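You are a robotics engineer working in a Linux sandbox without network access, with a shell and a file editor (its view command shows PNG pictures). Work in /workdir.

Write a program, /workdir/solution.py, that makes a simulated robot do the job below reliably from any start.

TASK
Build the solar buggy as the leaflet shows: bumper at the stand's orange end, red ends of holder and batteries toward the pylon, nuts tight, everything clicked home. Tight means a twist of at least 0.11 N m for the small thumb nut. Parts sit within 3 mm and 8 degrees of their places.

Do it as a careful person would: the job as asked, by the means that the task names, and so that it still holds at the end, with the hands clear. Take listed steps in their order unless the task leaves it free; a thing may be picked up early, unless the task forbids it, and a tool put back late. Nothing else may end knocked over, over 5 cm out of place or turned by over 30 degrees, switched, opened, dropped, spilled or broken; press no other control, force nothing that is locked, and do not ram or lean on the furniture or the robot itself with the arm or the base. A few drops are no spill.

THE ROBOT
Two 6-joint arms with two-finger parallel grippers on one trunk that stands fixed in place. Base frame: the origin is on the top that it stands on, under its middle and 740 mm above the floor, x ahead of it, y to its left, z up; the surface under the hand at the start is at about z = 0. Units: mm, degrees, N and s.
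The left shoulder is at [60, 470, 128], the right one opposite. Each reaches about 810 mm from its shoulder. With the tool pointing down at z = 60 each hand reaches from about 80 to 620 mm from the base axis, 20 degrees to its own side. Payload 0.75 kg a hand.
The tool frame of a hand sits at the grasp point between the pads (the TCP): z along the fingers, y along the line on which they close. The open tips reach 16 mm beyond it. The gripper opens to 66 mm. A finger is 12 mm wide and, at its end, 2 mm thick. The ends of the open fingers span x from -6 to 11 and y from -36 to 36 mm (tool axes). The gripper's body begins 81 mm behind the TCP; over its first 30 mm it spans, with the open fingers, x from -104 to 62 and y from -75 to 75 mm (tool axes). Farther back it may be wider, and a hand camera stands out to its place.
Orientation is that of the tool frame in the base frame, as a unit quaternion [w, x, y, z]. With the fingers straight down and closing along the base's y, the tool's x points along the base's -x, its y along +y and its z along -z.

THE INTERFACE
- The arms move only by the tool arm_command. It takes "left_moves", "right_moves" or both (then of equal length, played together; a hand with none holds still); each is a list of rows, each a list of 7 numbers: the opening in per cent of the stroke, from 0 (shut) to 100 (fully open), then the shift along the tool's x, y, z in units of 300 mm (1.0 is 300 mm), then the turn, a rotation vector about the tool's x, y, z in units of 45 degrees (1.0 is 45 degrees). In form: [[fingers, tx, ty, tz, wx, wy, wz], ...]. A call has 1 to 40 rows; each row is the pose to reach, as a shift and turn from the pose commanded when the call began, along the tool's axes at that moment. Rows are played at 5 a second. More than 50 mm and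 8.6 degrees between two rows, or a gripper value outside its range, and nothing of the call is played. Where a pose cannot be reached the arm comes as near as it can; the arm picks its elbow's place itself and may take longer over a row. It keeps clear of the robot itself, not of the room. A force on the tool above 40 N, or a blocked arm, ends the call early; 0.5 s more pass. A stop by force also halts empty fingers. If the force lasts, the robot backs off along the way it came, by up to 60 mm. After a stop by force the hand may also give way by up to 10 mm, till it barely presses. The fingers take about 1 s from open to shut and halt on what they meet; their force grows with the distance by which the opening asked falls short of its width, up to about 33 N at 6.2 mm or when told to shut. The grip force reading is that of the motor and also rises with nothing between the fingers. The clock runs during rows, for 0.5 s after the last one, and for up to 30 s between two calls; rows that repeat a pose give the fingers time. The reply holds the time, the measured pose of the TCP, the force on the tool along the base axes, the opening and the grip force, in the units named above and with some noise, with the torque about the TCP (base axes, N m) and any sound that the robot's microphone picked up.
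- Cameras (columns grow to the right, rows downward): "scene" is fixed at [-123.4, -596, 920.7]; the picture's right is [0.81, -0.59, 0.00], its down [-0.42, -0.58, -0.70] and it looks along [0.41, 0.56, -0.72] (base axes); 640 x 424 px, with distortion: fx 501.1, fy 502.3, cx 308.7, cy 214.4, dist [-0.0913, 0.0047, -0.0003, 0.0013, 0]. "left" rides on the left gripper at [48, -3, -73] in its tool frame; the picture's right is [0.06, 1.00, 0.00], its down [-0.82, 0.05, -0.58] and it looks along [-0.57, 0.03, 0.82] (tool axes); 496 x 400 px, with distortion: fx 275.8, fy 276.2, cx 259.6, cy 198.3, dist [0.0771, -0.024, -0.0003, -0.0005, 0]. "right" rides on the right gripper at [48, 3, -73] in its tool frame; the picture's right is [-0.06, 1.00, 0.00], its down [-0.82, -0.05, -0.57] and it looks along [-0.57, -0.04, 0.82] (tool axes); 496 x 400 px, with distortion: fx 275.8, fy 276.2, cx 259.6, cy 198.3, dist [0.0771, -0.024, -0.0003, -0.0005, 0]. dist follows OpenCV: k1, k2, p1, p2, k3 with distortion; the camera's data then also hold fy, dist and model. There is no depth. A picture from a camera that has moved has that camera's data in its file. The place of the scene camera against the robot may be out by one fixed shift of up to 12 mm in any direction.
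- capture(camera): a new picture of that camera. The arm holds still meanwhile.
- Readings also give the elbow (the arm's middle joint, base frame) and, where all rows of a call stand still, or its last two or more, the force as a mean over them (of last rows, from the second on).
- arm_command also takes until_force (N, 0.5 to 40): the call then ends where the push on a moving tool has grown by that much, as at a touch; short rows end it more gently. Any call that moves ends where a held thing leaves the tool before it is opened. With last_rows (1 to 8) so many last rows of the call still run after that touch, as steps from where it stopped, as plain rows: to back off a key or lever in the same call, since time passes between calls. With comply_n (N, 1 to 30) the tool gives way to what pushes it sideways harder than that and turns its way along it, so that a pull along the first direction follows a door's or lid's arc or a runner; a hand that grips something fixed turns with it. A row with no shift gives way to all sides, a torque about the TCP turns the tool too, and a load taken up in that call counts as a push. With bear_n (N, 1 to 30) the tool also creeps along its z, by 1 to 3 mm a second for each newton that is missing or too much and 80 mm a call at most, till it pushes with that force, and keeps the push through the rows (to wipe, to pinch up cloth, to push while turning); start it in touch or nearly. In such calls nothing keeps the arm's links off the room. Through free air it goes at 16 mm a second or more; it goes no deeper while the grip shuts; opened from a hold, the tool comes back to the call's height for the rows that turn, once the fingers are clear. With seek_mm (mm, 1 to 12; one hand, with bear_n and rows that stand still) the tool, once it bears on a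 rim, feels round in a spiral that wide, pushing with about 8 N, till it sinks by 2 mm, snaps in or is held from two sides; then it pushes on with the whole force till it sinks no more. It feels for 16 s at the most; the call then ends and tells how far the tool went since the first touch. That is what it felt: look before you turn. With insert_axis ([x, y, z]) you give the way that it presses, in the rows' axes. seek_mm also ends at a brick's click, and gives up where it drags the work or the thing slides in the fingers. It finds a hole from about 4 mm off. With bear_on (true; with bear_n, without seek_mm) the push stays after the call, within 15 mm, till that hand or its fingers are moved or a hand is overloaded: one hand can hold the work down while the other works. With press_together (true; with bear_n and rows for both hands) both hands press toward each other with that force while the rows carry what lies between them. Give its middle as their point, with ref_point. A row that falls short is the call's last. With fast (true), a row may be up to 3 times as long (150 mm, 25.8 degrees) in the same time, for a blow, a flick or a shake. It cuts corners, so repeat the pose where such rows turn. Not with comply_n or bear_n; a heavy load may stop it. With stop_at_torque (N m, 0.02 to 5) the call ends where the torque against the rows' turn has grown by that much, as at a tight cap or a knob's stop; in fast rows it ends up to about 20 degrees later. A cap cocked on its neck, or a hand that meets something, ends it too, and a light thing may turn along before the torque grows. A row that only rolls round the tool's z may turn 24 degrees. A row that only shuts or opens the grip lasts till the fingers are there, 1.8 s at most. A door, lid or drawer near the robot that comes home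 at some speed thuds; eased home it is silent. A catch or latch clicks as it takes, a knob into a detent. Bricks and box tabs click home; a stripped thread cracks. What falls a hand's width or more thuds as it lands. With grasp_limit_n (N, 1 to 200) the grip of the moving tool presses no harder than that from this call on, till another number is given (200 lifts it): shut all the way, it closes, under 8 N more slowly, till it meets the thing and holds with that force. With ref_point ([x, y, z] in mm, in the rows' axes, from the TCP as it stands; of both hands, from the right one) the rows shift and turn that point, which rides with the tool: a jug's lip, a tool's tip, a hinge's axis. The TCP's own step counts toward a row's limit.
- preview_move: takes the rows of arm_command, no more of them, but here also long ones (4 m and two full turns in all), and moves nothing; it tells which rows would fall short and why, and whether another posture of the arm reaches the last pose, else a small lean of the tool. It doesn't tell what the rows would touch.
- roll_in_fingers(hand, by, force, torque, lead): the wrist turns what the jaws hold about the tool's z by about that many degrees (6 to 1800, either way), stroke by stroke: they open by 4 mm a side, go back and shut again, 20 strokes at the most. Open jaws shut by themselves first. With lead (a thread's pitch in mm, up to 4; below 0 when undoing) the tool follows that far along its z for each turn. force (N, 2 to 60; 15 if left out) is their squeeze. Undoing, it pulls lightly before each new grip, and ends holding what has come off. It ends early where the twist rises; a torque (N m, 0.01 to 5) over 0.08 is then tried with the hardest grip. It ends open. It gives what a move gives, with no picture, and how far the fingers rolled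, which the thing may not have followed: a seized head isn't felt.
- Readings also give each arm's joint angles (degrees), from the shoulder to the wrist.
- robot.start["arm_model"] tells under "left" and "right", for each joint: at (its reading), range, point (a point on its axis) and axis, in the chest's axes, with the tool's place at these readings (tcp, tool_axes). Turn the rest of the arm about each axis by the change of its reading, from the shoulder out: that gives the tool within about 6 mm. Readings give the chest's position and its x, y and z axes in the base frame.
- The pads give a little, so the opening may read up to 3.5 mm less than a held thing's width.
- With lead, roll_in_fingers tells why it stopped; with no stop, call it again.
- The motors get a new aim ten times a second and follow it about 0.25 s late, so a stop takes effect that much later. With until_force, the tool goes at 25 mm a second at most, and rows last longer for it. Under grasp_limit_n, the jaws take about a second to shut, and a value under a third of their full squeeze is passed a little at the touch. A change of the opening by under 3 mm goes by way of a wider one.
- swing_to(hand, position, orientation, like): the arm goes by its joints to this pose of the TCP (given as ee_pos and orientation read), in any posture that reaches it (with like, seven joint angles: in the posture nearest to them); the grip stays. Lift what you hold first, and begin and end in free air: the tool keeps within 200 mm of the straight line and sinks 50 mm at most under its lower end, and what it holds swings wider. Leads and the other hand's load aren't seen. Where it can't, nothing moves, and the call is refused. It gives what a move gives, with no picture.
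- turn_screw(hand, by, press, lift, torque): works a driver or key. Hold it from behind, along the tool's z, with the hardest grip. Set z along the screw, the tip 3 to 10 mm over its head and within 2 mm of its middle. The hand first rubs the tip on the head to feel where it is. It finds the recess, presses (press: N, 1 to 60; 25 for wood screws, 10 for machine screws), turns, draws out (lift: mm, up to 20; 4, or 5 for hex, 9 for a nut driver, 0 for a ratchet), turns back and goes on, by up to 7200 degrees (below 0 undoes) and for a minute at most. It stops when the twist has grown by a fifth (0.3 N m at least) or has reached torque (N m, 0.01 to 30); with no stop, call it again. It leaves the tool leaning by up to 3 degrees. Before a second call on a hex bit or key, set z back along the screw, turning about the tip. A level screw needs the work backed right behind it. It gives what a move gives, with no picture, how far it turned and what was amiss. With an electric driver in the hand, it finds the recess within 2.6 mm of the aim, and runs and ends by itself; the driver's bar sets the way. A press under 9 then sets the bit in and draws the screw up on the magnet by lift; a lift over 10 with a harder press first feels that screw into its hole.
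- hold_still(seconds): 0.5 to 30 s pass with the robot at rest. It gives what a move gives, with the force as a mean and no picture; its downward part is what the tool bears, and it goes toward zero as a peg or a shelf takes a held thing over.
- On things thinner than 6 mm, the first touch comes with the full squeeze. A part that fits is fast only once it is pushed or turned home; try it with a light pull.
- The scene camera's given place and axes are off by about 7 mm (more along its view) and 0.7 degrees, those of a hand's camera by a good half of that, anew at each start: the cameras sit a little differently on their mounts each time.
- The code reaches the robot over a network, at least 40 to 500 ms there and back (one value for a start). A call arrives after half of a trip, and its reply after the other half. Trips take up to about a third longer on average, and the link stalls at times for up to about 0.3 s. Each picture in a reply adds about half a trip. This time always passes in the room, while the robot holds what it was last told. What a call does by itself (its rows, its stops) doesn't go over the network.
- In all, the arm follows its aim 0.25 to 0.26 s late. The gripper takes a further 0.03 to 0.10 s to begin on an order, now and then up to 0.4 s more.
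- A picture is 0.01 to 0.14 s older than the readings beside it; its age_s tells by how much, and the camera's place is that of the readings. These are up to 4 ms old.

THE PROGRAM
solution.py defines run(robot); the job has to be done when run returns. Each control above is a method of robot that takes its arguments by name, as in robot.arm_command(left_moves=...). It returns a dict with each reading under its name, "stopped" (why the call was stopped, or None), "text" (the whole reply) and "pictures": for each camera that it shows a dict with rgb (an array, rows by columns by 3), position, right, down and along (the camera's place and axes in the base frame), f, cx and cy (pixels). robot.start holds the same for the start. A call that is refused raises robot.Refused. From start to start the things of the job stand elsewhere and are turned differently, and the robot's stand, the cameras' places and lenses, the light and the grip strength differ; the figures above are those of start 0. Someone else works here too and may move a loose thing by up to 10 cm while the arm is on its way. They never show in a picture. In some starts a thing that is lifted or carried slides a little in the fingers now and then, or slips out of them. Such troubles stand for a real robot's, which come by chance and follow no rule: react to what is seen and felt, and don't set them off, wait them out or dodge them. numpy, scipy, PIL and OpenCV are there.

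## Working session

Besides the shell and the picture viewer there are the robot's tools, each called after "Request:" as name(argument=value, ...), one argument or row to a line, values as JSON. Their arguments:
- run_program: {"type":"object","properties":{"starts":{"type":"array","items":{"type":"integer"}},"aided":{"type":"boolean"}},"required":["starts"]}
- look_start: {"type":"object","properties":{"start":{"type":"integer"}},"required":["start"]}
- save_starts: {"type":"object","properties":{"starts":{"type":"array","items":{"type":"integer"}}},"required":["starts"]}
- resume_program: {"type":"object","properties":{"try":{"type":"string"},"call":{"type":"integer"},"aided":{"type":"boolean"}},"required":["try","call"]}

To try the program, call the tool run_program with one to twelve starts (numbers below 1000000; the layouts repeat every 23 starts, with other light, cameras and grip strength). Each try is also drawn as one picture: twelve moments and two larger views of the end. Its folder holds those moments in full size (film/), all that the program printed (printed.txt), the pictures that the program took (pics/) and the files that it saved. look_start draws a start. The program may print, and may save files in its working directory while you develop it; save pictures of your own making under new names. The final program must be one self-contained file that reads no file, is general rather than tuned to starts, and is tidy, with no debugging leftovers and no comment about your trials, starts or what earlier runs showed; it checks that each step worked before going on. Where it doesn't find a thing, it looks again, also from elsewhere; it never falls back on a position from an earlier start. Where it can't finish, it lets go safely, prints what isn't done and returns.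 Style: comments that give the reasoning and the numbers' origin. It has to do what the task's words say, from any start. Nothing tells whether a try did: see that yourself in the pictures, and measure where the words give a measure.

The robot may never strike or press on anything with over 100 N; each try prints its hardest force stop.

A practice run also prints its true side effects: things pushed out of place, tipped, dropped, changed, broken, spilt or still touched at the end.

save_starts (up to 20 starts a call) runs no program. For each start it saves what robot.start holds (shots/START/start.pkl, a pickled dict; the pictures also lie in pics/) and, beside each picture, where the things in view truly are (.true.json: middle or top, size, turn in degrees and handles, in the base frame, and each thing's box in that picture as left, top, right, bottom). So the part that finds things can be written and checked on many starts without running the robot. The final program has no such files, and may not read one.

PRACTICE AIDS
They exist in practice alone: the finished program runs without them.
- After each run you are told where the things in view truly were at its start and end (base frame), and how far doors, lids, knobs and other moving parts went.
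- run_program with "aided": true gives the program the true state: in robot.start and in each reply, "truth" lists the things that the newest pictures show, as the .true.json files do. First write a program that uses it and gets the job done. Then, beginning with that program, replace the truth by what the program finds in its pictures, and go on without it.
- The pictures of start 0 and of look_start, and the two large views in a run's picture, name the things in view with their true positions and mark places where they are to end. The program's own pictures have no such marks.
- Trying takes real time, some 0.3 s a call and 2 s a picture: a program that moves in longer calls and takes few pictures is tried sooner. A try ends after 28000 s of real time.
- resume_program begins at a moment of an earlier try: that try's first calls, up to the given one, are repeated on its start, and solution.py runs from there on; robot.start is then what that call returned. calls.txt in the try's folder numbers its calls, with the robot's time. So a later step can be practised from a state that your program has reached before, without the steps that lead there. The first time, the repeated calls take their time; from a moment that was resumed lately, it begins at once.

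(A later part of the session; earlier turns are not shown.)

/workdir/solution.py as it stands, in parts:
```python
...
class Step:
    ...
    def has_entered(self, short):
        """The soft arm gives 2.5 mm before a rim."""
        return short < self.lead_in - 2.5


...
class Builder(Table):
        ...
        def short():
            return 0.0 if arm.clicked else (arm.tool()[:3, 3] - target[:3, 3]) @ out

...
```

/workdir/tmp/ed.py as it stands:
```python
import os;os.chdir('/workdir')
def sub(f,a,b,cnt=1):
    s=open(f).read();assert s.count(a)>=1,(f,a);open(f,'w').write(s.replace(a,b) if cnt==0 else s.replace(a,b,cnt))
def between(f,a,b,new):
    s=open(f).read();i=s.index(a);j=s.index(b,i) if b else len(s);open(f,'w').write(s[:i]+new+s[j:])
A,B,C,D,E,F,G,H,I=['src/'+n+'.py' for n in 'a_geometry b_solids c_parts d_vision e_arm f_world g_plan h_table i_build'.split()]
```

```bash
cd /workdir; cat src/i_build.py
```

```text
# ------------------------------------------------------------------ building

BARE_STAND = Kind("stand", moved(STAND.pieces, shift(z=-STAND_TOP)), "wood orange", 360, raised=STAND_TOP)
PADS = shift(PAD_X, 0, 12)  # where the fingers touch a part
PITCH = 0.8  # of the posts' M5 thread
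# Offsets at which the propeller's hole is offered to the shaft: the middle twice, then a spiral out to 1.8 mm.
TRIES = [np.zeros(3)] * 2 + [0.5 * math.sqrt(k) * spin("z", 137.5 * k)[:3, 0] for k in range(1, 14)]
TWIST = 0.16  # N m: the 0.11 asked for, with room for the error of the torque reading
CATCHES = {CHASSIS: (KEEPER, BUMPER, SWITCH, HOLDER, PYLON), HOLDER: (BATTERY,), PYLON: (CLIP,)}  # what clicks onto what
STROKE_END = 140.0  # the wrist rolls from minus this to plus this, well within its range


def press(arm, forces, out):
    """Pushes ever harder until a catch clicks. A level push would tip the buggy, so it is aimed down toward the bumper."""
    for force in forces:
        if not arm.clicked:
            arm.push(-force * unit(out + 0.3 * UP))
            note("press", force, arm.force, arm.clicked)  # dev


class Load:
    """A part in the fingers: its pose in the tool frame, and that pose's covariance."""

    def __init__(self, arm, grasp, t):
        self.arm, self.grasp, self.kind, self.pose = arm, grasp, grasp.kind, t
        # The pylon's foot is 62 mm from the pads and often hidden, so a doubtful fit mustn't swing it.
        self.covariance = self.spread([0.8, 0.5, 0.8], [0.5, 0.5, 0.7] if self.kind is PYLON else [0.7, 1.5, 0.7])
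        self.mask = self.edges = None

    def points(self):
        return apply(self.pose, skin(self.kind))

    def thing(self, shot):
        return Thing(self.kind, shot.tool() @ self.pose)

    def spread(self, mm, degrees):
        """Covariance from standard deviations at the pads, along the tool's axes."""
        pinched = carry_twist(inverse(PADS) @ self.pose)
        return pinched @ spread(mm, degrees) @ pinched.T

    def is_held(self):
        return self.grasp.width - 5 < self.arm.gap < self.grasp.width + 3

    def check(self):
        if not self.is_held():
            raise Trouble("the %s has left the fingers" % self.kind.name)

    def has_slid(self, view):
        """The camera rides on the hand, so a part that sits firm keeps its edges on the same rows."""
        self.check()
        edges = view.level_edges()
        match = {rows: np.corrcoef(self.edges, np.roll(edges, -rows, 0)[self.mask])[0, 1] for rows in range(-12, 13)}
        return match[0] < max(0.2, 0.5 * max(match.values()))

    def measure(self, shot, others, plain=False):
        """Sees how the part sits in the fingers. plain: only the table is behind it, so all its edges can be trusted."""
        self.check()
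        if self.mask is not None and not self.has_slid(shot.view):
            return note("steady", shot=shot, held=self.pose)  # dev
            return
        to_camera, scene = inverse(self.arm.mount), shot.scene(others)
        # A part slides mostly along the fingers, or swings between the pads. The fewer its edges, the more likely a chance fit.
        tries = [(0, self.covariance, 3, 0.05)] * (self.mask is None)
        tries += [(0, self.covariance + self.spread([1.2, 0.3, 3], [0.7, 3, 0.7]), 14, 0.025)]
        tries += [(swing, self.spread([3, 0.5, 3], [1.5, 8, 1.5]), 14, 0) for swing in (0, -14, 14, -28, 28)]
        fits = []
        for swing, covariance, reach, favour in tries:
            if favour or plain and abs(swing) < 20 or max(entry[1].quality for entry in fits) < 0.5:
                guess = to_camera @ PADS @ spin("y", swing) @ inverse(PADS) @ self.pose
                found = fit(shot.view, self.kind.solid, guess, covariance, reach, scene)
                most_runs = max([found.runs] + [entry[1].runs for entry in fits[:1]])
                fits.append((found.quality * min(1, 2 * found.runs / (most_runs + 1)) + favour * (1 + 40 / (found.runs + 5)), found, covariance))
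        _, found, covariance = max(fits, key=lambda entry: entry[0])
        seen = self.arm.mount @ found.pose
        change = twist_between(PADS, seen @ inverse(self.pose) @ PADS)  # dev
        note("in hand" if self.mask is None else "SLID", np.array([f[1].quality for f in fits]), found.runs, change[:3], change[3:] / DEG, shot=shot, held=seen)  # dev
        self.pose, self.covariance = seen, np.linalg.inv(np.linalg.inv(covariance) + found.information / 2)
        self.mask = shot.covered([self.thing(shot)]) & (cv2.erode(shot.view.free, np.ones((9, 1))) > 0)
        self.edges = shot.view.level_edges()[self.mask]


class Builder(Table):
    def __init__(self, robot):
        super().__init__(robot)
        self.built, self.load, self.last_seen = [], None, None

    def frame(self):
        return self.buggy.pose if self.buggy else self.stand.pose @ shift(z=STAND_TOP)

    def planner(self, step, *without, pressing=False):
        return Planner(self.arms, step, self.frame(), self.room(*without), pressing)

    def plan(self, step):
        """The next move, and the thing that it is made with: a part for this step, or one that is in its way."""
        def best(things, moves):
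            move = cheapest_move(moves)
            return move and (things[moves.index(move)], move)
        parts = [thing for thing in self.loose if thing.kind is step.kind]
        found = best(parts, [self.planner(step, thing).onward(thing.pose) for thing in parts])
        places = [apply(self.frame() @ step.seat, step.kind.solid.middle), parts[0].centre()]
        for other in sorted(self.loose, key=lambda thing: np.linalg.norm(places - thing.centre(), axis=1).min())[:5]:
            if not found and other not in parts and self.planner(step, parts[0], other).onward(parts[0].pose):
                own_step = next(later for later in STEPS if later.kind is other.kind)
                found = best([other], [self.planner(own_step, other).stopover(other.pose, other.kind.rests[0])])
        found = found or best(parts, [self.planner(step, thing).drag(thing.pose) for thing in parts])
        if not found and not parts[0].rest:  # fresh pictures may show it to lie otherwise
            self.take_up(parts[0])
            raise Trouble("the %s can't be gripped as it seems to lie" % step.kind.name)
        if not found:
            raise Lost("there is no way to bring the %s to its place" % step.kind.name)
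        note("plan", found[0].kind.name, found[1].start.arm.name, getattr(found[1].goal, "tilt", found[1].goal), found[1].cost, found[0].pose[:2, 3], found[1].end.part[:2, 3], found[1].start.opening, found[1].end.opening, np.degrees(np.arccos(-np.array([(s.part @ s.grasp.pose)[2, 2] for s in found[1][1:3]]))).round(), found[1].start.grasp.pose[:3, 3])  # dev
        return found

    def take_up(self, thing):
        """From here on the part counts as missing until it is built in or laid down."""
        self.loose.remove(thing)
        self.last_seen = thing.centre()

    def confirm(self, shot, thing):
        """Checks a part that is about to be touched; gives its pose as this arm sees it."""
        found = shot.sight(thing, self.things(), 2, 3)
        seen = shot.camera() @ found.pose
        note("hover", found.quality, found.likeness, found.runs, (seen - thing.pose)[:3, 3], shot=shot, thing=thing.pose)  # dev
        # In the hand's shadow a part may show poorly; one that has just been seen from four sides is believed sooner.
        if found.quality < (0.53 if thing.rest and not thing.was_sought else 0.42):
            raise Trouble("the %s isn't where it was" % thing.kind.name)
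        thing.pose = laid_down(thing, seen).pose
        return pose(seen[:3, 3], thing.pose[:3, :3])

    def reach_for(self, thing, start):
        """Brings the hand to just before a part. Gives the part's pose as this arm sees it."""
        arm, hold = start.arm, start.grasp.pose
        self.use(arm)
        arm.opening = start.opening
        self.tried.append(start.part @ hold)
        self.travel(arm, start.part @ hold @ shift(z=-HOVER))
        self.take_up(thing)
        arm.line(self.confirm(self.look(arm), thing) @ hold @ shift(z=-22), 10)
        part = self.confirm(self.look(arm), thing)
        arm.settle(part @ hold @ shift(z=-16), (part @ hold)[:3, 2], within=0.6)
        return part

    def drag(self, thing, start, end):
        """Slides a part along the table under the fingertips. It may turn on the way, so it is looked for afterward."""
        arm, way = start.arm, pose(end.part[:3, 3] - start.part[:3, 3])
        touch = shift(z=-1) @ self.reach_for(thing, start) @ start.grasp.pose
        arm.opening = start.grasp.width
        arm.line(touch, 3, touching=True)
        bend = arm.bend(-5 * UP)
        arm.play([q + bend for q in [arm.q] * 3 + arm.straight(arm.q, way @ touch, 5)], touching=True)
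        note("dragged", arm.tool()[:3, 3] - (way @ touch)[:3, 3], arm.force)  # dev
        self.last_seen = apply(way, thing.centre())
        self.let_go(arm.opening)

    def pick(self, thing, start):
        arm, grasp = start.arm, start.grasp
        part = self.reach_for(thing, start)
        target = part @ grasp.pose
        arm.line(target, 4)
        # Only 2 mm of the propeller's hub rise above its blades, and 3.5 of a panel above the table: the tips rest on these.
        if thing.kind is PROPELLER and thing.pose[2, 2] > 0 or thing.centre()[2] < 3:
            arm.line(target @ shift(z=2), 2, touching=True)
        note("at grasp", twist_between(target, arm.tool())[:3])  # dev
        if np.linalg.norm((arm.tool() - target)[:3, 3]) > 6:
            raise Trouble("the hand can't get at the %s" % thing.kind.name)
        arm.grip(0, grasp_limit_n=200)
        held = inverse(arm.tool()) @ part
        note("shut", arm.gap, grasp.width, twist_between(target, arm.tool())[:3])  # dev
        self.load = Load(arm, grasp, shift(y=-apply(held, grasp.pinch.frame[:3, 3])[1]) @ held)
        if not self.load.is_held():
            raise Trouble("the fingers missed the %s" % thing.kind.name)
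        arm.line(pose((CARRY_HEIGHT + 5) * (UP if thing.rest else self.way_free())) @ arm.tool(), 10)
        self.load.measure(self.look(arm, grasp.width), self.things(), plain=True)

    def way_free(self):
        """The direction in which a held part comes free of what it fell on. Straight up, it might hook under something."""
        arm, room = self.load.arm, self.room()
        points = apply(arm.tool(), np.vstack([self.load.points(), hand_points(round(arm.gap))[:, :3]]))
        ways = [UP] + [unit(UP + 1.5 * spin("z", yaw)[:3, 0]) for yaw in range(0, 360, 45)]
        return max(ways, key=lambda way: 2 * way[2] + np.mean([room.distances(points + mm * way, 3.0).min() for mm in range(6, 31, 4)]))

    def bring(self, t):
        """Carries the held part to a pose."""
        load = self.load
        own = next(step for step in STEPS if step.kind is load.kind)
        catches = [((load.pose @ inverse(own.seat) @ step.seat)[:3, 3], thing.pose[:3, 3])
                   for step in STEPS if step.kind in CATCHES.get(load.kind, ()) for thing in self.loose if thing.kind is step.kind]
        self.carry(load.arm, t @ inverse(load.pose), load.points(), catches)

    def put_down(self, end, rest):
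        load, arm = self.load, self.load.arm
        self.bring(shift(z=CARRY_HEIGHT + 2) @ end.part)
        load.measure(self.look(arm, load.grasp.width), self.things(), plain=True)
        target = end.part @ inverse(load.pose)
        arm.line(shift(z=5) @ target, 8)
        arm.line(shift(z=-1) @ target, 2, touching=True)
        note("put down", twist_between(target, arm.tool())[:3])  # dev
        thing = laid_down(Thing(load.kind, end.part, rest), arm.tool() @ load.pose)
        self.last_seen = thing.centre()
        if rest.stable:
            self.loose.append(thing)
        self.let_go(end.opening)

    def let_go(self, opening):
        arm, self.load = self.busy, None
        arm.relax()
        was = arm.tool()
        arm.grip(opening)
        note("opened", twist_between(was, arm.tool())[:3], arm.gap)  # dev
        arm.line(backed_off(was), 10)

    def frame_in(self, shot, *extra, before=None):
        """The chassis's pose as this arm sees it, or, before it is on the stand, the place for it.

        before: what this arm saw a moment ago, in case it is now hidden."""
        base = self.buggy or Thing(BARE_STAND, self.frame())
        others = [*extra] + self.things(None if self.buggy else self.stand)
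        found = shot.sight(base, others, 1.5, 0.7)
        if found.quality < 0.5:
            found = max(found, shot.sight(base, others, 4, 2), key=lambda f: f.quality)
        frame = shot.camera() @ found.pose
        change = twist_between(base.pose, frame)  # dev
        note("base", found.quality, found.runs, change[:3], change[3:] / DEG, shot=shot, frame=frame)  # dev
        if before is not None and (found.runs < 60 or found.quality < 0.42):
            return before
        if found.quality < 0.42:
            raise Trouble("the %s can't be made out" % base.kind.name)
        return frame

    def step_aside(self):
        """Moves a wide part 50 mm to the side, where it doesn't hide what it goes onto."""
        arm, across = self.load.arm, -50 * np.sign(self.frame()[0, 1]) * self.frame()[:3, 1]
        for up, side in itertools.product((0, 25, 50), (1, -1)):
            goal = arm.solve(pose(side * across + up * UP) @ arm.tool(), arm.q)
            if arm.margin(goal) > 0 and self.shortfall(arm, [goal], self.load.points(), 8) <= 0:
                return arm.glide(goal)

    def line_up(self, step, seat, out):
        """Brings the part to just before its seat's mouth, on pictures of both the part and what it goes onto.

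        Gives the tool's pose for a seated part, or None if it slid or clicked in meanwhile."""
        load, arm = self.load, self.load.arm
        above, is_wide = arm.q, step.kind in (CHASSIS, PANEL)
        if is_wide:
            self.step_aside()
        shot = self.look(arm, load.grasp.width)
        load.measure(shot, self.things())
        frame = self.frame_in(shot, load.thing(shot))
        if is_wide:
            arm.glide(above)
        # An outstretched arm may miss by 5 mm at the first go, so that is made farther out.
        arm.settle(pose((step.lead_in + 11) * out) @ frame @ seat @ inverse(load.pose), -out, tries=1)
        for _ in range(3):
            arm.settle(pose((step.lead_in + 4) * out) @ frame @ seat @ inverse(load.pose), -out)
            if arm.clicked:
                return None
            shot = self.look(arm, load.grasp.width)
            if load.has_slid(shot.view):
                return note("slid near the seat", shot=shot, held=load.pose)  # dev
                return None
            if step.kind is not CHASSIS:
                frame = self.frame_in(shot, load.thing(shot), before=frame)
            target = frame @ seat @ inverse(load.pose)
            off = arm.tool()[:3, 3] - target[:3, 3]
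< truncated lines 267-277 >
...rm.clicked else (arm.tool()[:3, 3] - target[:3, 3]) @ out

        def astray():
            return 0.0 if arm.clicked else np.linalg.norm(np.cross(arm.tool()[:3, 3] - target[:3, 3], out))
        arm.line(pose(max(step.lead_in - 6, -1.0) * out) @ target, 2, touching=True)
        note("in", arm.tool()[:3, 3] - target[:3, 3], arm.force, arm.gap, arm.clicked)  # dev
        if not step.has_entered(short()):
            if astray() > 1.8:  # it has skidded on the rim
                arm.settle(pose((short() + 3) * out) @ target, -out)
            arm.seek(14, -out, 3)
            note("sought", arm.tool()[:3, 3] - target[:3, 3], arm.force, arm.gap, arm.clicked)  # dev
        if astray() > 3.5 or not step.has_entered(short()):  # so far off, it has sunk beside its seat
            return np.inf
        if short() > step.depth + 1:
            arm.line(pose((step.depth - 1 - short()) * out) @ arm.tool(), 3, touching=True)
            note("moved", arm.tool()[:3, 3] - target[:3, 3], arm.force, arm.clicked)  # dev
        if step.has_entered(short()) and step.clicks:
            press(arm, step.forces[:1], out)
            note("pressed", arm.tool()[:3, 3] - target[:3, 3], arm.force, arm.gap, arm.clicked)  # dev
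        return np.inf if step.kind is PYLON and short() > 1.5 else short()  # let go half in, the pylon would topple

    def push_on_shaft(self, step, target, out):
        """Like insert, for the propeller. Its hole catches the shaft only within 0.8 mm, and the level hand strays by as much.

        Feeling round under load would lever the pylon out, so it is offered again and again with a light touch."""
        arm = self.load.arm
        for offset in TRIES:
            aim = pose(target[:3, :3] @ offset) @ target
            arm.settle(pose((step.lead_in + 2.5) * out) @ aim, -out)
            self.load.check()
            for depth in (3.4, 2.2, 1):  # the arm's friction reads as up to 5 N, and each mm against the shaft's tip adds 4
                arm.line(pose(depth * out) @ aim, 2, touching=True)
                note("peck", offset[:2], arm.tool()[:3, 3] - target[:3, 3], arm.force @ out, arm.clicked)  # dev
                if arm.clicked or arm.force @ out > 7.5:
                    break
            if (arm.tool()[:3, 3] - target[:3, 3]) @ out < 2.5:  # against the shaft's tip, the hand stays 3 to 5 mm short
                press(arm, step.forces, out)
            if arm.clicked:
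                return 0.0
            arm.line(pose((step.lead_in + 2.5) * out) @ aim, 3)
            if arm.popped:
                raise Trouble("the push has worked a part loose")
        return np.inf

    def screw_down(self, seat, end):
        """Runs a nut down its thread stroke by stroke, and tightens it."""
        arm, hold, left = end.arm, end.grasp.pose, THREAD
        self.load = None
        arm.relax()
        for _ in range(16):
            arm.grip(end.opening)
            arm.line(shift(z=7) @ arm.tool())  # the hand sags as it rolls, and a fingertip could catch on the panel's edge
            arm.relax()
            arm.roll(-STROKE_END, 23)
            shot = self.look(arm)
            nut = shift(z=max(left, 0)) @ seat
            post = self.frame_in(shot, Thing(NUT, self.frame() @ nut))
            own = shot.sight(Thing(NUT, post @ nut), self.things(), 1.5, 1)  # dev
            note("nut", left, own.quality, (inverse(post @ seat) @ shot.camera() @ own.pose)[:3, 3], arm.tool()[:3, 3] - (post @ seat @ hold)[:3, 3], [(t["centre"], t["yaw"]) for t in SPY.truth if "nut" in t["name"] and t["centre"][2] > 50])  # dev
            post = NUT.nearest_twin(post @ seat, arm.tool() @ inverse(hold))
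            arm.settle(shift(z=2) @ post @ hold, within=0.5)
            arm.relax()
            # With a light grip the fingers slip before a fast stroke can strain the thread.
            arm.grip(0, grasp_limit_n=10)
            stopped = arm.roll(STROKE_END, 15, stop_at_torque=0.07)
            left -= PITCH * (arm.wrist() + STROKE_END) / 360
            note("stroke", stopped, arm.wrist(), arm.gap, arm.tool()[:3, 3] - (post @ hold)[:3, 3])  # dev
            if stopped and arm.wrist() < STROKE_END - 40:
                arm.grip(0, grasp_limit_n=200)
                before = arm.wrist()
                tight = arm.roll(min(before + 100, STROKE_END), 2.6, stop_at_torque=TWIST)
                note("tighten", tight, arm.wrist() - before, arm.force)  # dev
                if tight:
                    return
        raise Lost("a nut turns without getting tight")

    def enter(self, step, end, seat, out):
        """Takes the held part into its seat's mouth, and gives how far from home it has stopped."""
        load, arm = self.load, self.load.arm
        # The pylon's foot would pass the panel and a nut by under 4 mm, so it comes down a little behind its pocket.
        ready = pose(-5 * (step.kind is PYLON) * self.frame()[:3, 0]) @ drawn_out(end.part, out, step.lead_in + 25)
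        insert = self.push_on_shaft if step.kind is PROPELLER else self.insert
        self.bring(ready)
        arm.clicked = False
        self.tried.append(end.part @ end.grasp.pose)
        # Along the pads a part's place is least certain, so after a miss it is offered to either side.
        aside, misses = unit(np.cross(out, arm.tool()[:3, 1])) @ self.frame()[:3, :3], 0
        for _ in range(4):
            try:
                target = self.line_up(step, pose((0, 1.5, -1.5, 0)[misses] * aside) @ seat, out)
                short = np.inf if target is None else insert(step, target, out)
                misses += target is not None
            except Trouble:
                if not arm.clicked:
                    raise
            if arm.clicked or step.has_entered(short):
                return 0.0 if arm.clicked else short
            arm.line(ready @ inverse(load.pose), 5)
        raise Trouble("the %s won't go into its place" % step.kind.name)

    def seat(self, step, end):
        """Puts the held part in and lets go. If it isn't home yet, it counts as loose in its seat's mouth."""
        arm, seat, out = end.arm, inverse(self.frame()) @ end.part, (self.frame() @ step.seat)[:3, 2]
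        short = self.enter(step, end, seat, out)
        if step.kind is NUT:
            self.screw_down(seat, end)
        # A part that has entered is never pulled back: its catch might hold and lift the whole buggy.
        self.let_go(end.opening)
        if step.kind is NUT or arm.clicked or not step.clicks and short < 1.3:
            self.add(step, seat, arm)
        else:
            self.loose.append(Thing(step.kind, pose(max(short, 0) * out) @ end.part, None))

    def in_mouth(self, step, thing):
        """The seat (in the chassis's frame) whose mouth the part stands in, or None."""
        seat = step.kind.nearest_twin(self.frame() @ step.seat, thing.pose)
        if step.kind is PROPELLER:
            seat = seat @ spin("z", heading(inverse(seat) @ thing.pose))
        out, off = (self.frame() @ step.seat)[:3, 2], thing.centre() - apply(seat, thing.solid.middle)
        if (np.linalg.norm(np.cross(off, out)) < 3.5 and -3 < off @ out < step.lead_in
                and np.linalg.norm(twist_between(seat, thing.pose)[3:]) < 14 * DEG):
            return inverse(self.frame()) @ seat

    def finish(self, step, thing, seat):
        """Brings a part home that stands in its seat's mouth, with the fingertips."""
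        end, out = self.planner(step, thing, pressing=step.kind is not NUT).ending(), (self.frame() @ step.seat)[:3, 2]
        if not end:
            raise Trouble("there is no room to press the %s" % step.kind.name)
        arm, hold = end.arm, inverse(self.frame()) @ end.part @ end.grasp.pose
        self.use(arm)
        arm.opening = end.opening
        self.tried.append(self.frame() @ hold)
        high = (thing.centre() - apply(self.frame() @ seat, thing.solid.middle)) @ out
        self.travel(arm, drawn_out(self.frame() @ hold, out, high + 35))
        self.take_up(thing)
        shot = self.look(arm)
        self.confirm(shot, thing)
        target = self.frame_in(shot, thing) @ hold
        if step.kind is NUT:
            arm.line(pose(THREAD * out) @ target, 6)
            self.screw_down(seat, end)
            self.let_go(end.opening)
            return self.add(step, seat, arm)
        arm.opening = end.grasp.width
        arm.settle(pose((high + 6) * out) @ target, -out)
        arm.line(pose(-1.5 * out) @ target, 2, touching=True)
        press(arm, step.forces, out)
        note("tips", arm.tool()[:3, 3] - target[:3, 3], arm.force, arm.clicked)  # dev
        short = (arm.tool()[:3, 3] - target[:3, 3]) @ out
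        arm.relax()
        arm.line(drawn_out(target, out, 40), 8)
        arm.grip(STROKE / 2)
        if arm.clicked or short < 1.5:
            self.add(step, seat, arm)
        else:
            self.loose.append(Thing(step.kind, pose(short * out) @ self.frame() @ seat, None))

    def press_again(self):
        """A pop tells that a catch has let go, but not which. So each that can still be reached is pressed home once more."""
        print("a catch has let go; pressing the parts home again")
        built, loose = self.built, self.loose
        for step, seat in built:
            if step.clicks and step.kind is not PROPELLER:
                self.assemble([entry for entry in built if entry[0] is not step])
                self.loose = loose + [Thing(step.kind, self.frame() @ seat, None)]
                with contextlib.suppress(Trouble):
                    self.finish(step, self.loose[-1], seat)
        self.assemble(built)
        self.loose = loose
        for arm in self.arms:
            arm.popped = False

    def assemble(self, built):
        pieces = [piece for step, seat in built for piece in moved(step.kind.pieces, seat)]
        self.built, self.buggy = built, Thing(Kind("buggy", pieces, "teal", 360, raised=STAND_TOP), self.frame())

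    def add(self, step, seat, arm):
        """Takes a part for built in once a picture shows it in its seat, and sees where the buggy has come to stand."""
        shot, part = self.look(arm), Thing(step.kind, self.frame() @ seat, None)
        self.last_seen, frame = part.centre(), self.frame_in(shot, part, before=self.frame())
        part.pose = frame @ seat
        found = shot.sight(part, self.things(), 1.5 if step.kind is CHASSIS else 1, 1.5)
        seen = shot.camera() @ found.pose
        note("seated", found.quality, found.runs, apply(seen, part.solid.middle) - part.centre())  # dev
        if found.quality < 0.42 or np.linalg.norm(apply(seen, part.solid.middle) - part.centre()) > 3.5:
            raise Trouble("the %s isn't seen in its place" % step.kind.name)
        self.assemble(self.built + [(step, seat)])
        self.buggy.pose = laid_down(self.buggy, seen @ inverse(seat) if step.kind is CHASSIS else frame).pose

    def recover(self):
        """After a trouble: backs off, and lays a part that is still held on the table."""
        arm, load = self.busy, self.load
        if not arm:
            return
        if load:
            self.last_seen = apply(arm.tool() @ load.pose, load.kind.solid.middle)
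        if load and not load.is_held():
            self.load, load = None, None
        back = shift(z=15) @ arm.tool() if load else backed_off(arm.tool(), 40)
        if arm.margin(arm.solve(back, arm.q)) > -3:
            arm.line(back, 10)
        if load:
            planner = self.planner(next(step for step in STEPS if step.kind is load.kind))
            held = Stance(arm, Grasp(load.kind, load.grasp.pinch, inverse(load.pose), 0))
            # Where the fingertips stand out below the part, it is let go a little above the table.
            rests = load.kind.rests[:1] + [Rest(shift(z=high), 0) for high in (4, 10)] + load.kind.rests[1:]
            move = next(filter(None, (planner.stopover(None, rest, held) for rest in rests)), None)
            if not move:
                raise Lost("there is no place to lay the %s down" % load.kind.name)
            self.put_down(move.end, move.goal)

    def missing(self):
        """The kinds of the parts still to be built in whose places aren't known."""
        needed = collections.Counter(step.kind for step in STEPS[len(self.built):])
        return list((needed - collections.Counter(thing.kind for thing in self.loose)).elements())

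    def advance(self, step, may_press):
        """One move toward a step's end. Tells whether it was a press on a part in its seat's mouth."""
        for kind in self.missing():
            self.search(kind, self.last_seen)
        for thing in self.loose:
            seat = self.in_mouth(step, thing) if thing.kind is step.kind and may_press else None
            if seat is not None:
                self.finish(step, thing, seat)
                return True
        thing, move = self.plan(step)
        if move.goal == "drag":
            self.drag(thing, move.start, move.end)
        else:
            self.pick(thing, move.start)
            self.seat(step, move.end) if move.goal == "seat" else self.put_down(move.end, move.goal)
        return False

    def perform(self, step):
        """Does one step of the leaflet, with fresh attempts where something goes wrong."""
        done, presses, troubled, troubles, self.tried = len(self.built) + 1, 0, False, collections.Counter(), []
        for _ in range(25):
            try:
                if troubled:
                    self.recover()
                if any(arm.popped for arm in self.arms):
                    self.press_again()
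                if len(self.built) == done:
                    return
                presses, troubled = presses + 1 if self.advance(step, presses < 2) else 0, False
            except Trouble as trouble:
                troubled, troubles[str(trouble)] = True, troubles[str(trouble)] + 1
                if troubles[str(trouble)] == 7:
                    raise
                print("%s; trying again" % trouble)
                note("TROUBLE", trouble, self.busy.tool()[:3, 3])  # dev
        raise Lost("the %s couldn't be fitted" % step.kind.name)

    def lower_and_let_go(self):
        """The last resort for a held part: straight down onto whatever is under it."""
        arm, ground = self.busy, widened(np.maximum(relief(self.things()), self.heights), 6)
        points = apply(arm.tool(), np.vstack([hand_points(round(arm.gap))[:, :3], self.load.points()]))
        arm.line(shift(z=min(0, 2 - (points[:, 2] - height_at(ground, points)).min())) @ arm.tool(), 8)
        self.let_go(self.load.grasp.width + 10)

    def withdraw(self):
        """Lays down what is still held, and takes the working hand back to its side."""
        for action in (self.recover, self.lower_and_let_go):
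            with contextlib.suppress(Trouble, Lost):
                if self.load:
                    action()
        with contextlib.suppress(Trouble):
            self.park()
```

```bash
cd /workdir; export OMP_NUM_THREADS=1 OPENBLAS_NUM_THREADS=1; sed -n 262,282p src/i_build.py; cat src/z_run.py src/_head.py; cat build.py; cat tmp/x6.py; cat exp/steps.py
```

```text
                return None
            if step.kind is not CHASSIS:
                frame = self.frame_in(shot, load.thing(shot), before=frame)
            target = frame @ seat @ inverse(load.pose)
            off = arm.tool()[:3, 3] - target[:3, 3]
            note("off", off, twist_between(target, arm.tool())[3:] / DEG, shot=shot, held=load.pose)  # dev
            if np.linalg.norm(np.cross(off, out)) < 0.7 and np.linalg.norm(twist_between(target, arm.tool())[3:]) < 2 * DEG:
                break
        return target

    def insert(self, step, target, out):
        """Pushes the held part toward its seat, and gives how far from it the hand has stopped (0 at a click)."""
        arm = self.load.arm

        def short():
            return 0.0 if arm.clicked else (arm.tool()[:3, 3] - target[:3, 3]) @ out

        def astray():
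            return 0.0 if arm.clicked else np.linalg.norm(np.cross(arm.tool()[:3, 3] - target[:3, 3], out))
        arm.line(pose(max(step.lead_in - 6, -1.0) * out) @ target, 2, touching=True)
        note("in", arm.tool()[:3, 3] - target[:3, 3], arm.force, arm.gap, arm.clicked)  # dev


def run(robot):
    builder = Builder(robot)
    try:
        builder.survey()
        for step in STEPS:
            builder.perform(step)
        print("The buggy is built.")
    except (Lost, Trouble) as reason:
        print("Stopped, as %s. Not built in: %s." % (reason, ", ".join(step.kind.name for step in STEPS[len(builder.built):])))
    finally:
        builder.withdraw()
"""Builds the solar buggy on its stand, in the leaflet's order.

1. Both hand cameras survey the table. Solid models of the parts are fitted to the pictures, and the same fits
   calibrate the cameras' mounts and the arms' joint zeros.
2. For each step a planner picks an arm and a grasp that leave the fingers room at both ends. Where there is none,
   the part is first laid down anew, righted or dragged, or what is in the way is put aside.
3. The part is measured in the fingers and lined up on a picture that shows both it and the buggy. A step counts
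   as done on the catch's click, on the depth reached, or on the nut's torque.
4. A part that has been moved or has slipped is looked for, in any pose, and the step is tried afresh.
"""
"""build.py                       -> final solution (dev lines stripped)
build.py exp/x.py [last] [run state]  -> dev solution, optionally resuming from runs/<run>/state_<state>.pkl"""
import glob,sys,re,pickle,zlib,base64
src=''.join(open(f).read() for f in sorted(glob.glob('src/[a-y]_*.py')))
if len(sys.argv)==1:
    src=open('src/_head.py').read()+src+open('src/z_run.py').read()
    src=''.join(l for l in src.splitlines(True) if not l.rstrip().endswith('# dev'))
else:
    state=None
    if len(sys.argv)>3:
        state={}
        for run in sys.argv[3].split(','):
            d=sorted(glob.glob(f'runs/{run}'))[0];raw=open(d+f'/state_{sys.argv[4]}.pkl','rb').read()
            state[int(d.split('start')[-1])]=base64.b64encode(zlib.compress(raw));print(d,'resume call',pickle.loads(raw)['n'])
    src+=f'\nSTATE={state!r}\nLAST={int(sys.argv[2]) if len(sys.argv)>2 else 99}\n'+open('exp/dev.py').read()+open(sys.argv[1]).read()
open('solution.py','w').write(src);compile(src,'s','exec')
from w1 import *
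CH=pickle.load(open('chart.pkl','rb'))
def world(k):
    rb=Rb(k);arms=[Arm(rb,n) for n in ('left','right')];E,TW,TH,L,H=CH[k]
    for a,e in zip(arms,E):a.errors=e
    return arms,[Thing(KINDS[n],p,*([None] if n=='battery' and p[2,3]>1 else [])) for n,p in TH],[Thing(leaflet(w),p) for w,p in L],Room.layered(H)
def builder(k):
    b=Builder.__new__(Builder);b.arms,things,b.leaflets,b.layers=world(k);b.heights=CH[k][4];b.stand,b.loose=things[0],things[1:];b.buggy=b.busy=b.load=None;b.built=[];b.tried=[]
    return b
def play(b,step):
    txt=''
    for _ in range(5):
        try: th,m=b.plan(step)
        except (Lost,Trouble): return txt+'NO',False
        b.loose.remove(th);txt+=('' if th.kind is step.kind else f'[{th.kind.name[:3]}]')+f'{m.start.arm.name[0]}{m.cost:.0f}'
        if m.goal=='seat': b.assemble(b.built+[(step,inverse(b.frame())@m.end.part)]);return txt,True
        txt+='~' if m.goal=='drag' else '>' if m.goal.tilt<1 else f'/{m.goal.tilt:.0f}/'
        b.loose.append(Thing(th.kind,m.end.part,th.rest) if m.goal=='drag' else Thing(th.kind,m.end.part,m.goal) if m.goal.stable else Thing(th.kind,on_table(*m.end.part[:2,3],17),th.kind.rests[0]))
    return txt+'LOOP',False
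def job(k):
    b=builder(k);txt='';t0=time.time()
    for step in STEPS:
        s,ok=play(b,step);txt+=f' {step.kind.name[:3]}:{s}'
        if not ok: b.loose.remove(max([t for t in b.loose if t.kind is step.kind],key=lambda t:t.pose[0,3]));b.assemble(b.built+[(step,step.seat)])
    print(k,round(time.time()-t0),txt,flush=True)
if __name__=='__main__':
    multiprocessing.Pool(2).map(job,list(map(int,sys.argv[1:])) or range(20),1)
def run(robot):
    b=None
    try:
        b=begin(robot)
        if 'prepare' in globals(): prepare(b)
        for step in STEPS[len(b.built):LAST]:
            note('=====',len(b.built),step.kind.name,'t',round(SPY.t),'real',round(time.time()-SPY.t0))
            b.perform(step);save(len(b.built))
        import resource;note('DONE','t',round(SPY.t),'real',round(time.time()-SPY.t0),'MB',resource.getrusage(0).ru_maxrss//1024)
    except Exception:
        note(traceback.format_exc()[-900:]);pickle.dump(SPY.recs,open('recs.pkl','wb'))
    if b: b.withdraw()
```

```bash
cd /workdir/tmp; export OMP_NUM_THREADS=1 OPENBLAS_NUM_THREADS=1; timeout 570 python3 x6.py 2>&1 | tail -50
```

```text
1 25  cha:l6 axl:r2 axl:l3 kee:r1 kee:l18>l1 bum:l26>r15 swi:r9 hol:l2 bat:r9 bat:l11 spa:r1 spa:r3 pan:r3 nut:r1 nut:r11>l1 pyl:r3 mot:r6 cli:r5 pro:r12>l1
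0 32  cha:r3 axl:[spa]r11>r2 axl:l4 kee:l11>r1 kee:l14>l1 bum:l26>r15 swi:r2 hol:l2 bat:l8 bat:l12 spa:r1 spa:r3 pan:r1 nut:r1 nut:r11>l1 pyl:r3 mot:r6 cli:l3 pro:r11>l1
2 38  cha:l3 axl:[pyl]r12>l10 axl:l4 kee:r2 kee:l3 bum:l26>r15 swi:r2 hol:l2 bat:l8 bat:l8 spa:r1 spa:r1 pan:r1 nut:r1 nut:r2 pyl:l1 mot:r5 cli:r5 pro:r13>l2
3 33  cha:r3 axl:r2 axl:l4 kee:r8 kee:l1 bum:l26>r15 swi:r2 hol:l9 bat:l9 bat:l18>r8 spa:r1 spa:r2 pan:r1 nut:r1 nut:r1 pyl:r1 mot:r5 cli:r8 pro:r12>l1
5 33  cha:l4 axl:r2 axl:l3 kee:l3 kee:l1 bum:l26>r15 swi:r2 hol:l2 bat:l8 bat:l8 spa:r1 spa:r7 pan:r3 nut:r1 nut:r11>l1 pyl:r7 mot:r16 cli:r16 pro:r12>l1
4 47  cha:r6 axl:[pyl]r11>r2 axl:l3 kee:l11>r1 kee:l1 bum:l25>r15 swi:r2 hol:l22~l17>r2 bat:l9 bat:l21>r8 spa:r1 spa:r1 pan:r1 nut:r1 nut:r1 pyl:r2 mot:r5 cli:r5 pro:r11>l1
6 44  cha:r3 axl:r2 axl:r4 kee:r8 kee:l1 bum:r15 swi:r3 hol:l12>r2 bat:r8 bat:l18>r8 spa:r1 spa:r1 pan:r1 nut:r1 nut:r2 pyl:r1 mot:r4 cli:r3 pro:r13>l2
7 37  cha:l3 axl:r3 axl:l4 kee:l4 kee:l8~l1 bum:l26>r15 swi:r2 hol:l2 bat:l8 bat:l8 spa:r1 spa:r7 pan:r3 nut:r1 nut:r11>l1 pyl:r14 mot:r16 cli:r15 pro:r12>l2
9 40  cha:r6 axl:r3 axl:[bat]l19>l4 kee:r1 kee:l14>l1 bum:l26>r15 swi:r2 hol:l2 bat:l8 bat:l10 spa:r1 spa:l1 pan:r1 nut:r1 nut:r11>l1 pyl:r3 mot:r6 cli:r5 pro:r12>l1
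8 67  cha:r3 axl:r2 axl:l4 kee:r1 kee:l1 bum:r23 swi:r4 hol:l12>r2 bat:l18>r8 bat:l19>r8 spa:r1 spa:r1 pan:r1 nut:r1 nut:r1 pyl:r1 mot:r4 cli:r3 pro:r13>l2
10 35  cha:l3 axl:r2 axl:l3 kee:l1 kee:l1 bum:l26>r15 swi:r2 hol:l2 bat:l8 bat:l10 spa:r1 spa:r3 pan:r2 nut:r1 nut:r12>l2 pyl:r7 mot:r9 cli:r8 pro:r15>l2
12 29  cha:r6 axl:r2 axl:l3 kee:l11>r1 kee:l1 bum:l26>r15 swi:r2 hol:l2 bat:l9 bat:l10 spa:r1 spa:r3 pan:r1 nut:r1 nut:r11>l1 pyl:r3 mot:r6 cli:r6 pro:r12>l2
11 42  cha:r7 axl:[pyl]r11>r2 axl:l4 kee:r2 kee:l1 bum:l26>r14 swi:r2 hol:l2 bat:l8 bat:l10 spa:r1 spa:l1 pan:r1 nut:r1 nut:r11>l1 pyl:l1 mot:r6 cli:r9 pro:r12>l1
13 36  cha:r3 axl:r3 axl:l3 kee:r1 kee:l1 bum:l26>r15 swi:r2 hol:l2 bat:l8 bat:l22>r8 spa:r1 spa:l1 pan:r1 nut:r1 nut:r2 pyl:r1 mot:r4 cli:r3 pro:r15>l2
14 38  cha:l3 axl:r2 axl:l3 kee:l1 kee:l1 bum:l26>r15 swi:r3 hol:l15>l2 bat:l9 bat:l9 spa:l1 spa:r3 pan:r2 nut:r1 nut:l3 pyl:r7 mot:l9 cli:l7 pro:r14>l2
15 44  cha:r4 axl:r2 axl:l4 kee:r1 kee:l1 bum:l26>r15 swi:r2 hol:l5 bat:l9 bat:r26>r8 spa:r1 spa:r1 pan:r2 nut:r1 nut:r2 pyl:r1 mot:r5 cli:r4 pro:r12>l2
16 52  cha:r3 axl:r8 axl:l4 kee:r8 kee:l1 bum:l26>r15 swi:r13>r2 hol:l2 bat:r8 bat:l19>r9 spa:r1 spa:r1 pan:r1 nut:r1 nut:r1 pyl:r1 mot:r5 cli:r4 pro:r13>l1
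17 44  cha:r4 axl:[pyl]r11>r2 axl:l4 kee:l12>r1 kee:l19>l1 bum:l26>r15 swi:r2 hol:l5 bat:l9 bat:l19>r8 spa:r1 spa:r1 pan:r1 nut:r1 nut:r1 pyl:r1 mot:r5 cli:r16>l4 pro:r12>l2
18 45  cha:r3 axl:r2 axl:l4 kee:l11>r1 kee:l1 bum:l26>r15 swi:r4 hol:l5 bat:l9 bat:l25>r8 spa:r1 spa:r1 pan:r1 nut:r1 nut:r1 pyl:r1 mot:r5 cli:r4 pro:r11>l1
19 31  cha:l4 axl:r2 axl:l3 kee:l3 kee:l1 bum:l26>r14 swi:r2 hol:l2 bat:l8 bat:l8 spa:r1 spa:l1 pan:r3 nut:r1 nut:r11>l1 pyl:r13 mot:r14>l4 cli:r15 pro:r11>l1
```

```bash
cd /workdir/tmp; export OMP_NUM_THREADS=1 OPENBLAS_NUM_THREADS=1; python3 - <<'E'
from ed import *
sub(I,"if step.has_entered(short()) and step.clicks:","if step.clicks:")
E
cd /workdir; python3 build.py exp/steps.py 99; grep -n "if step.clicks:" solution.py
```

```text
2494:        if step.clicks:
```

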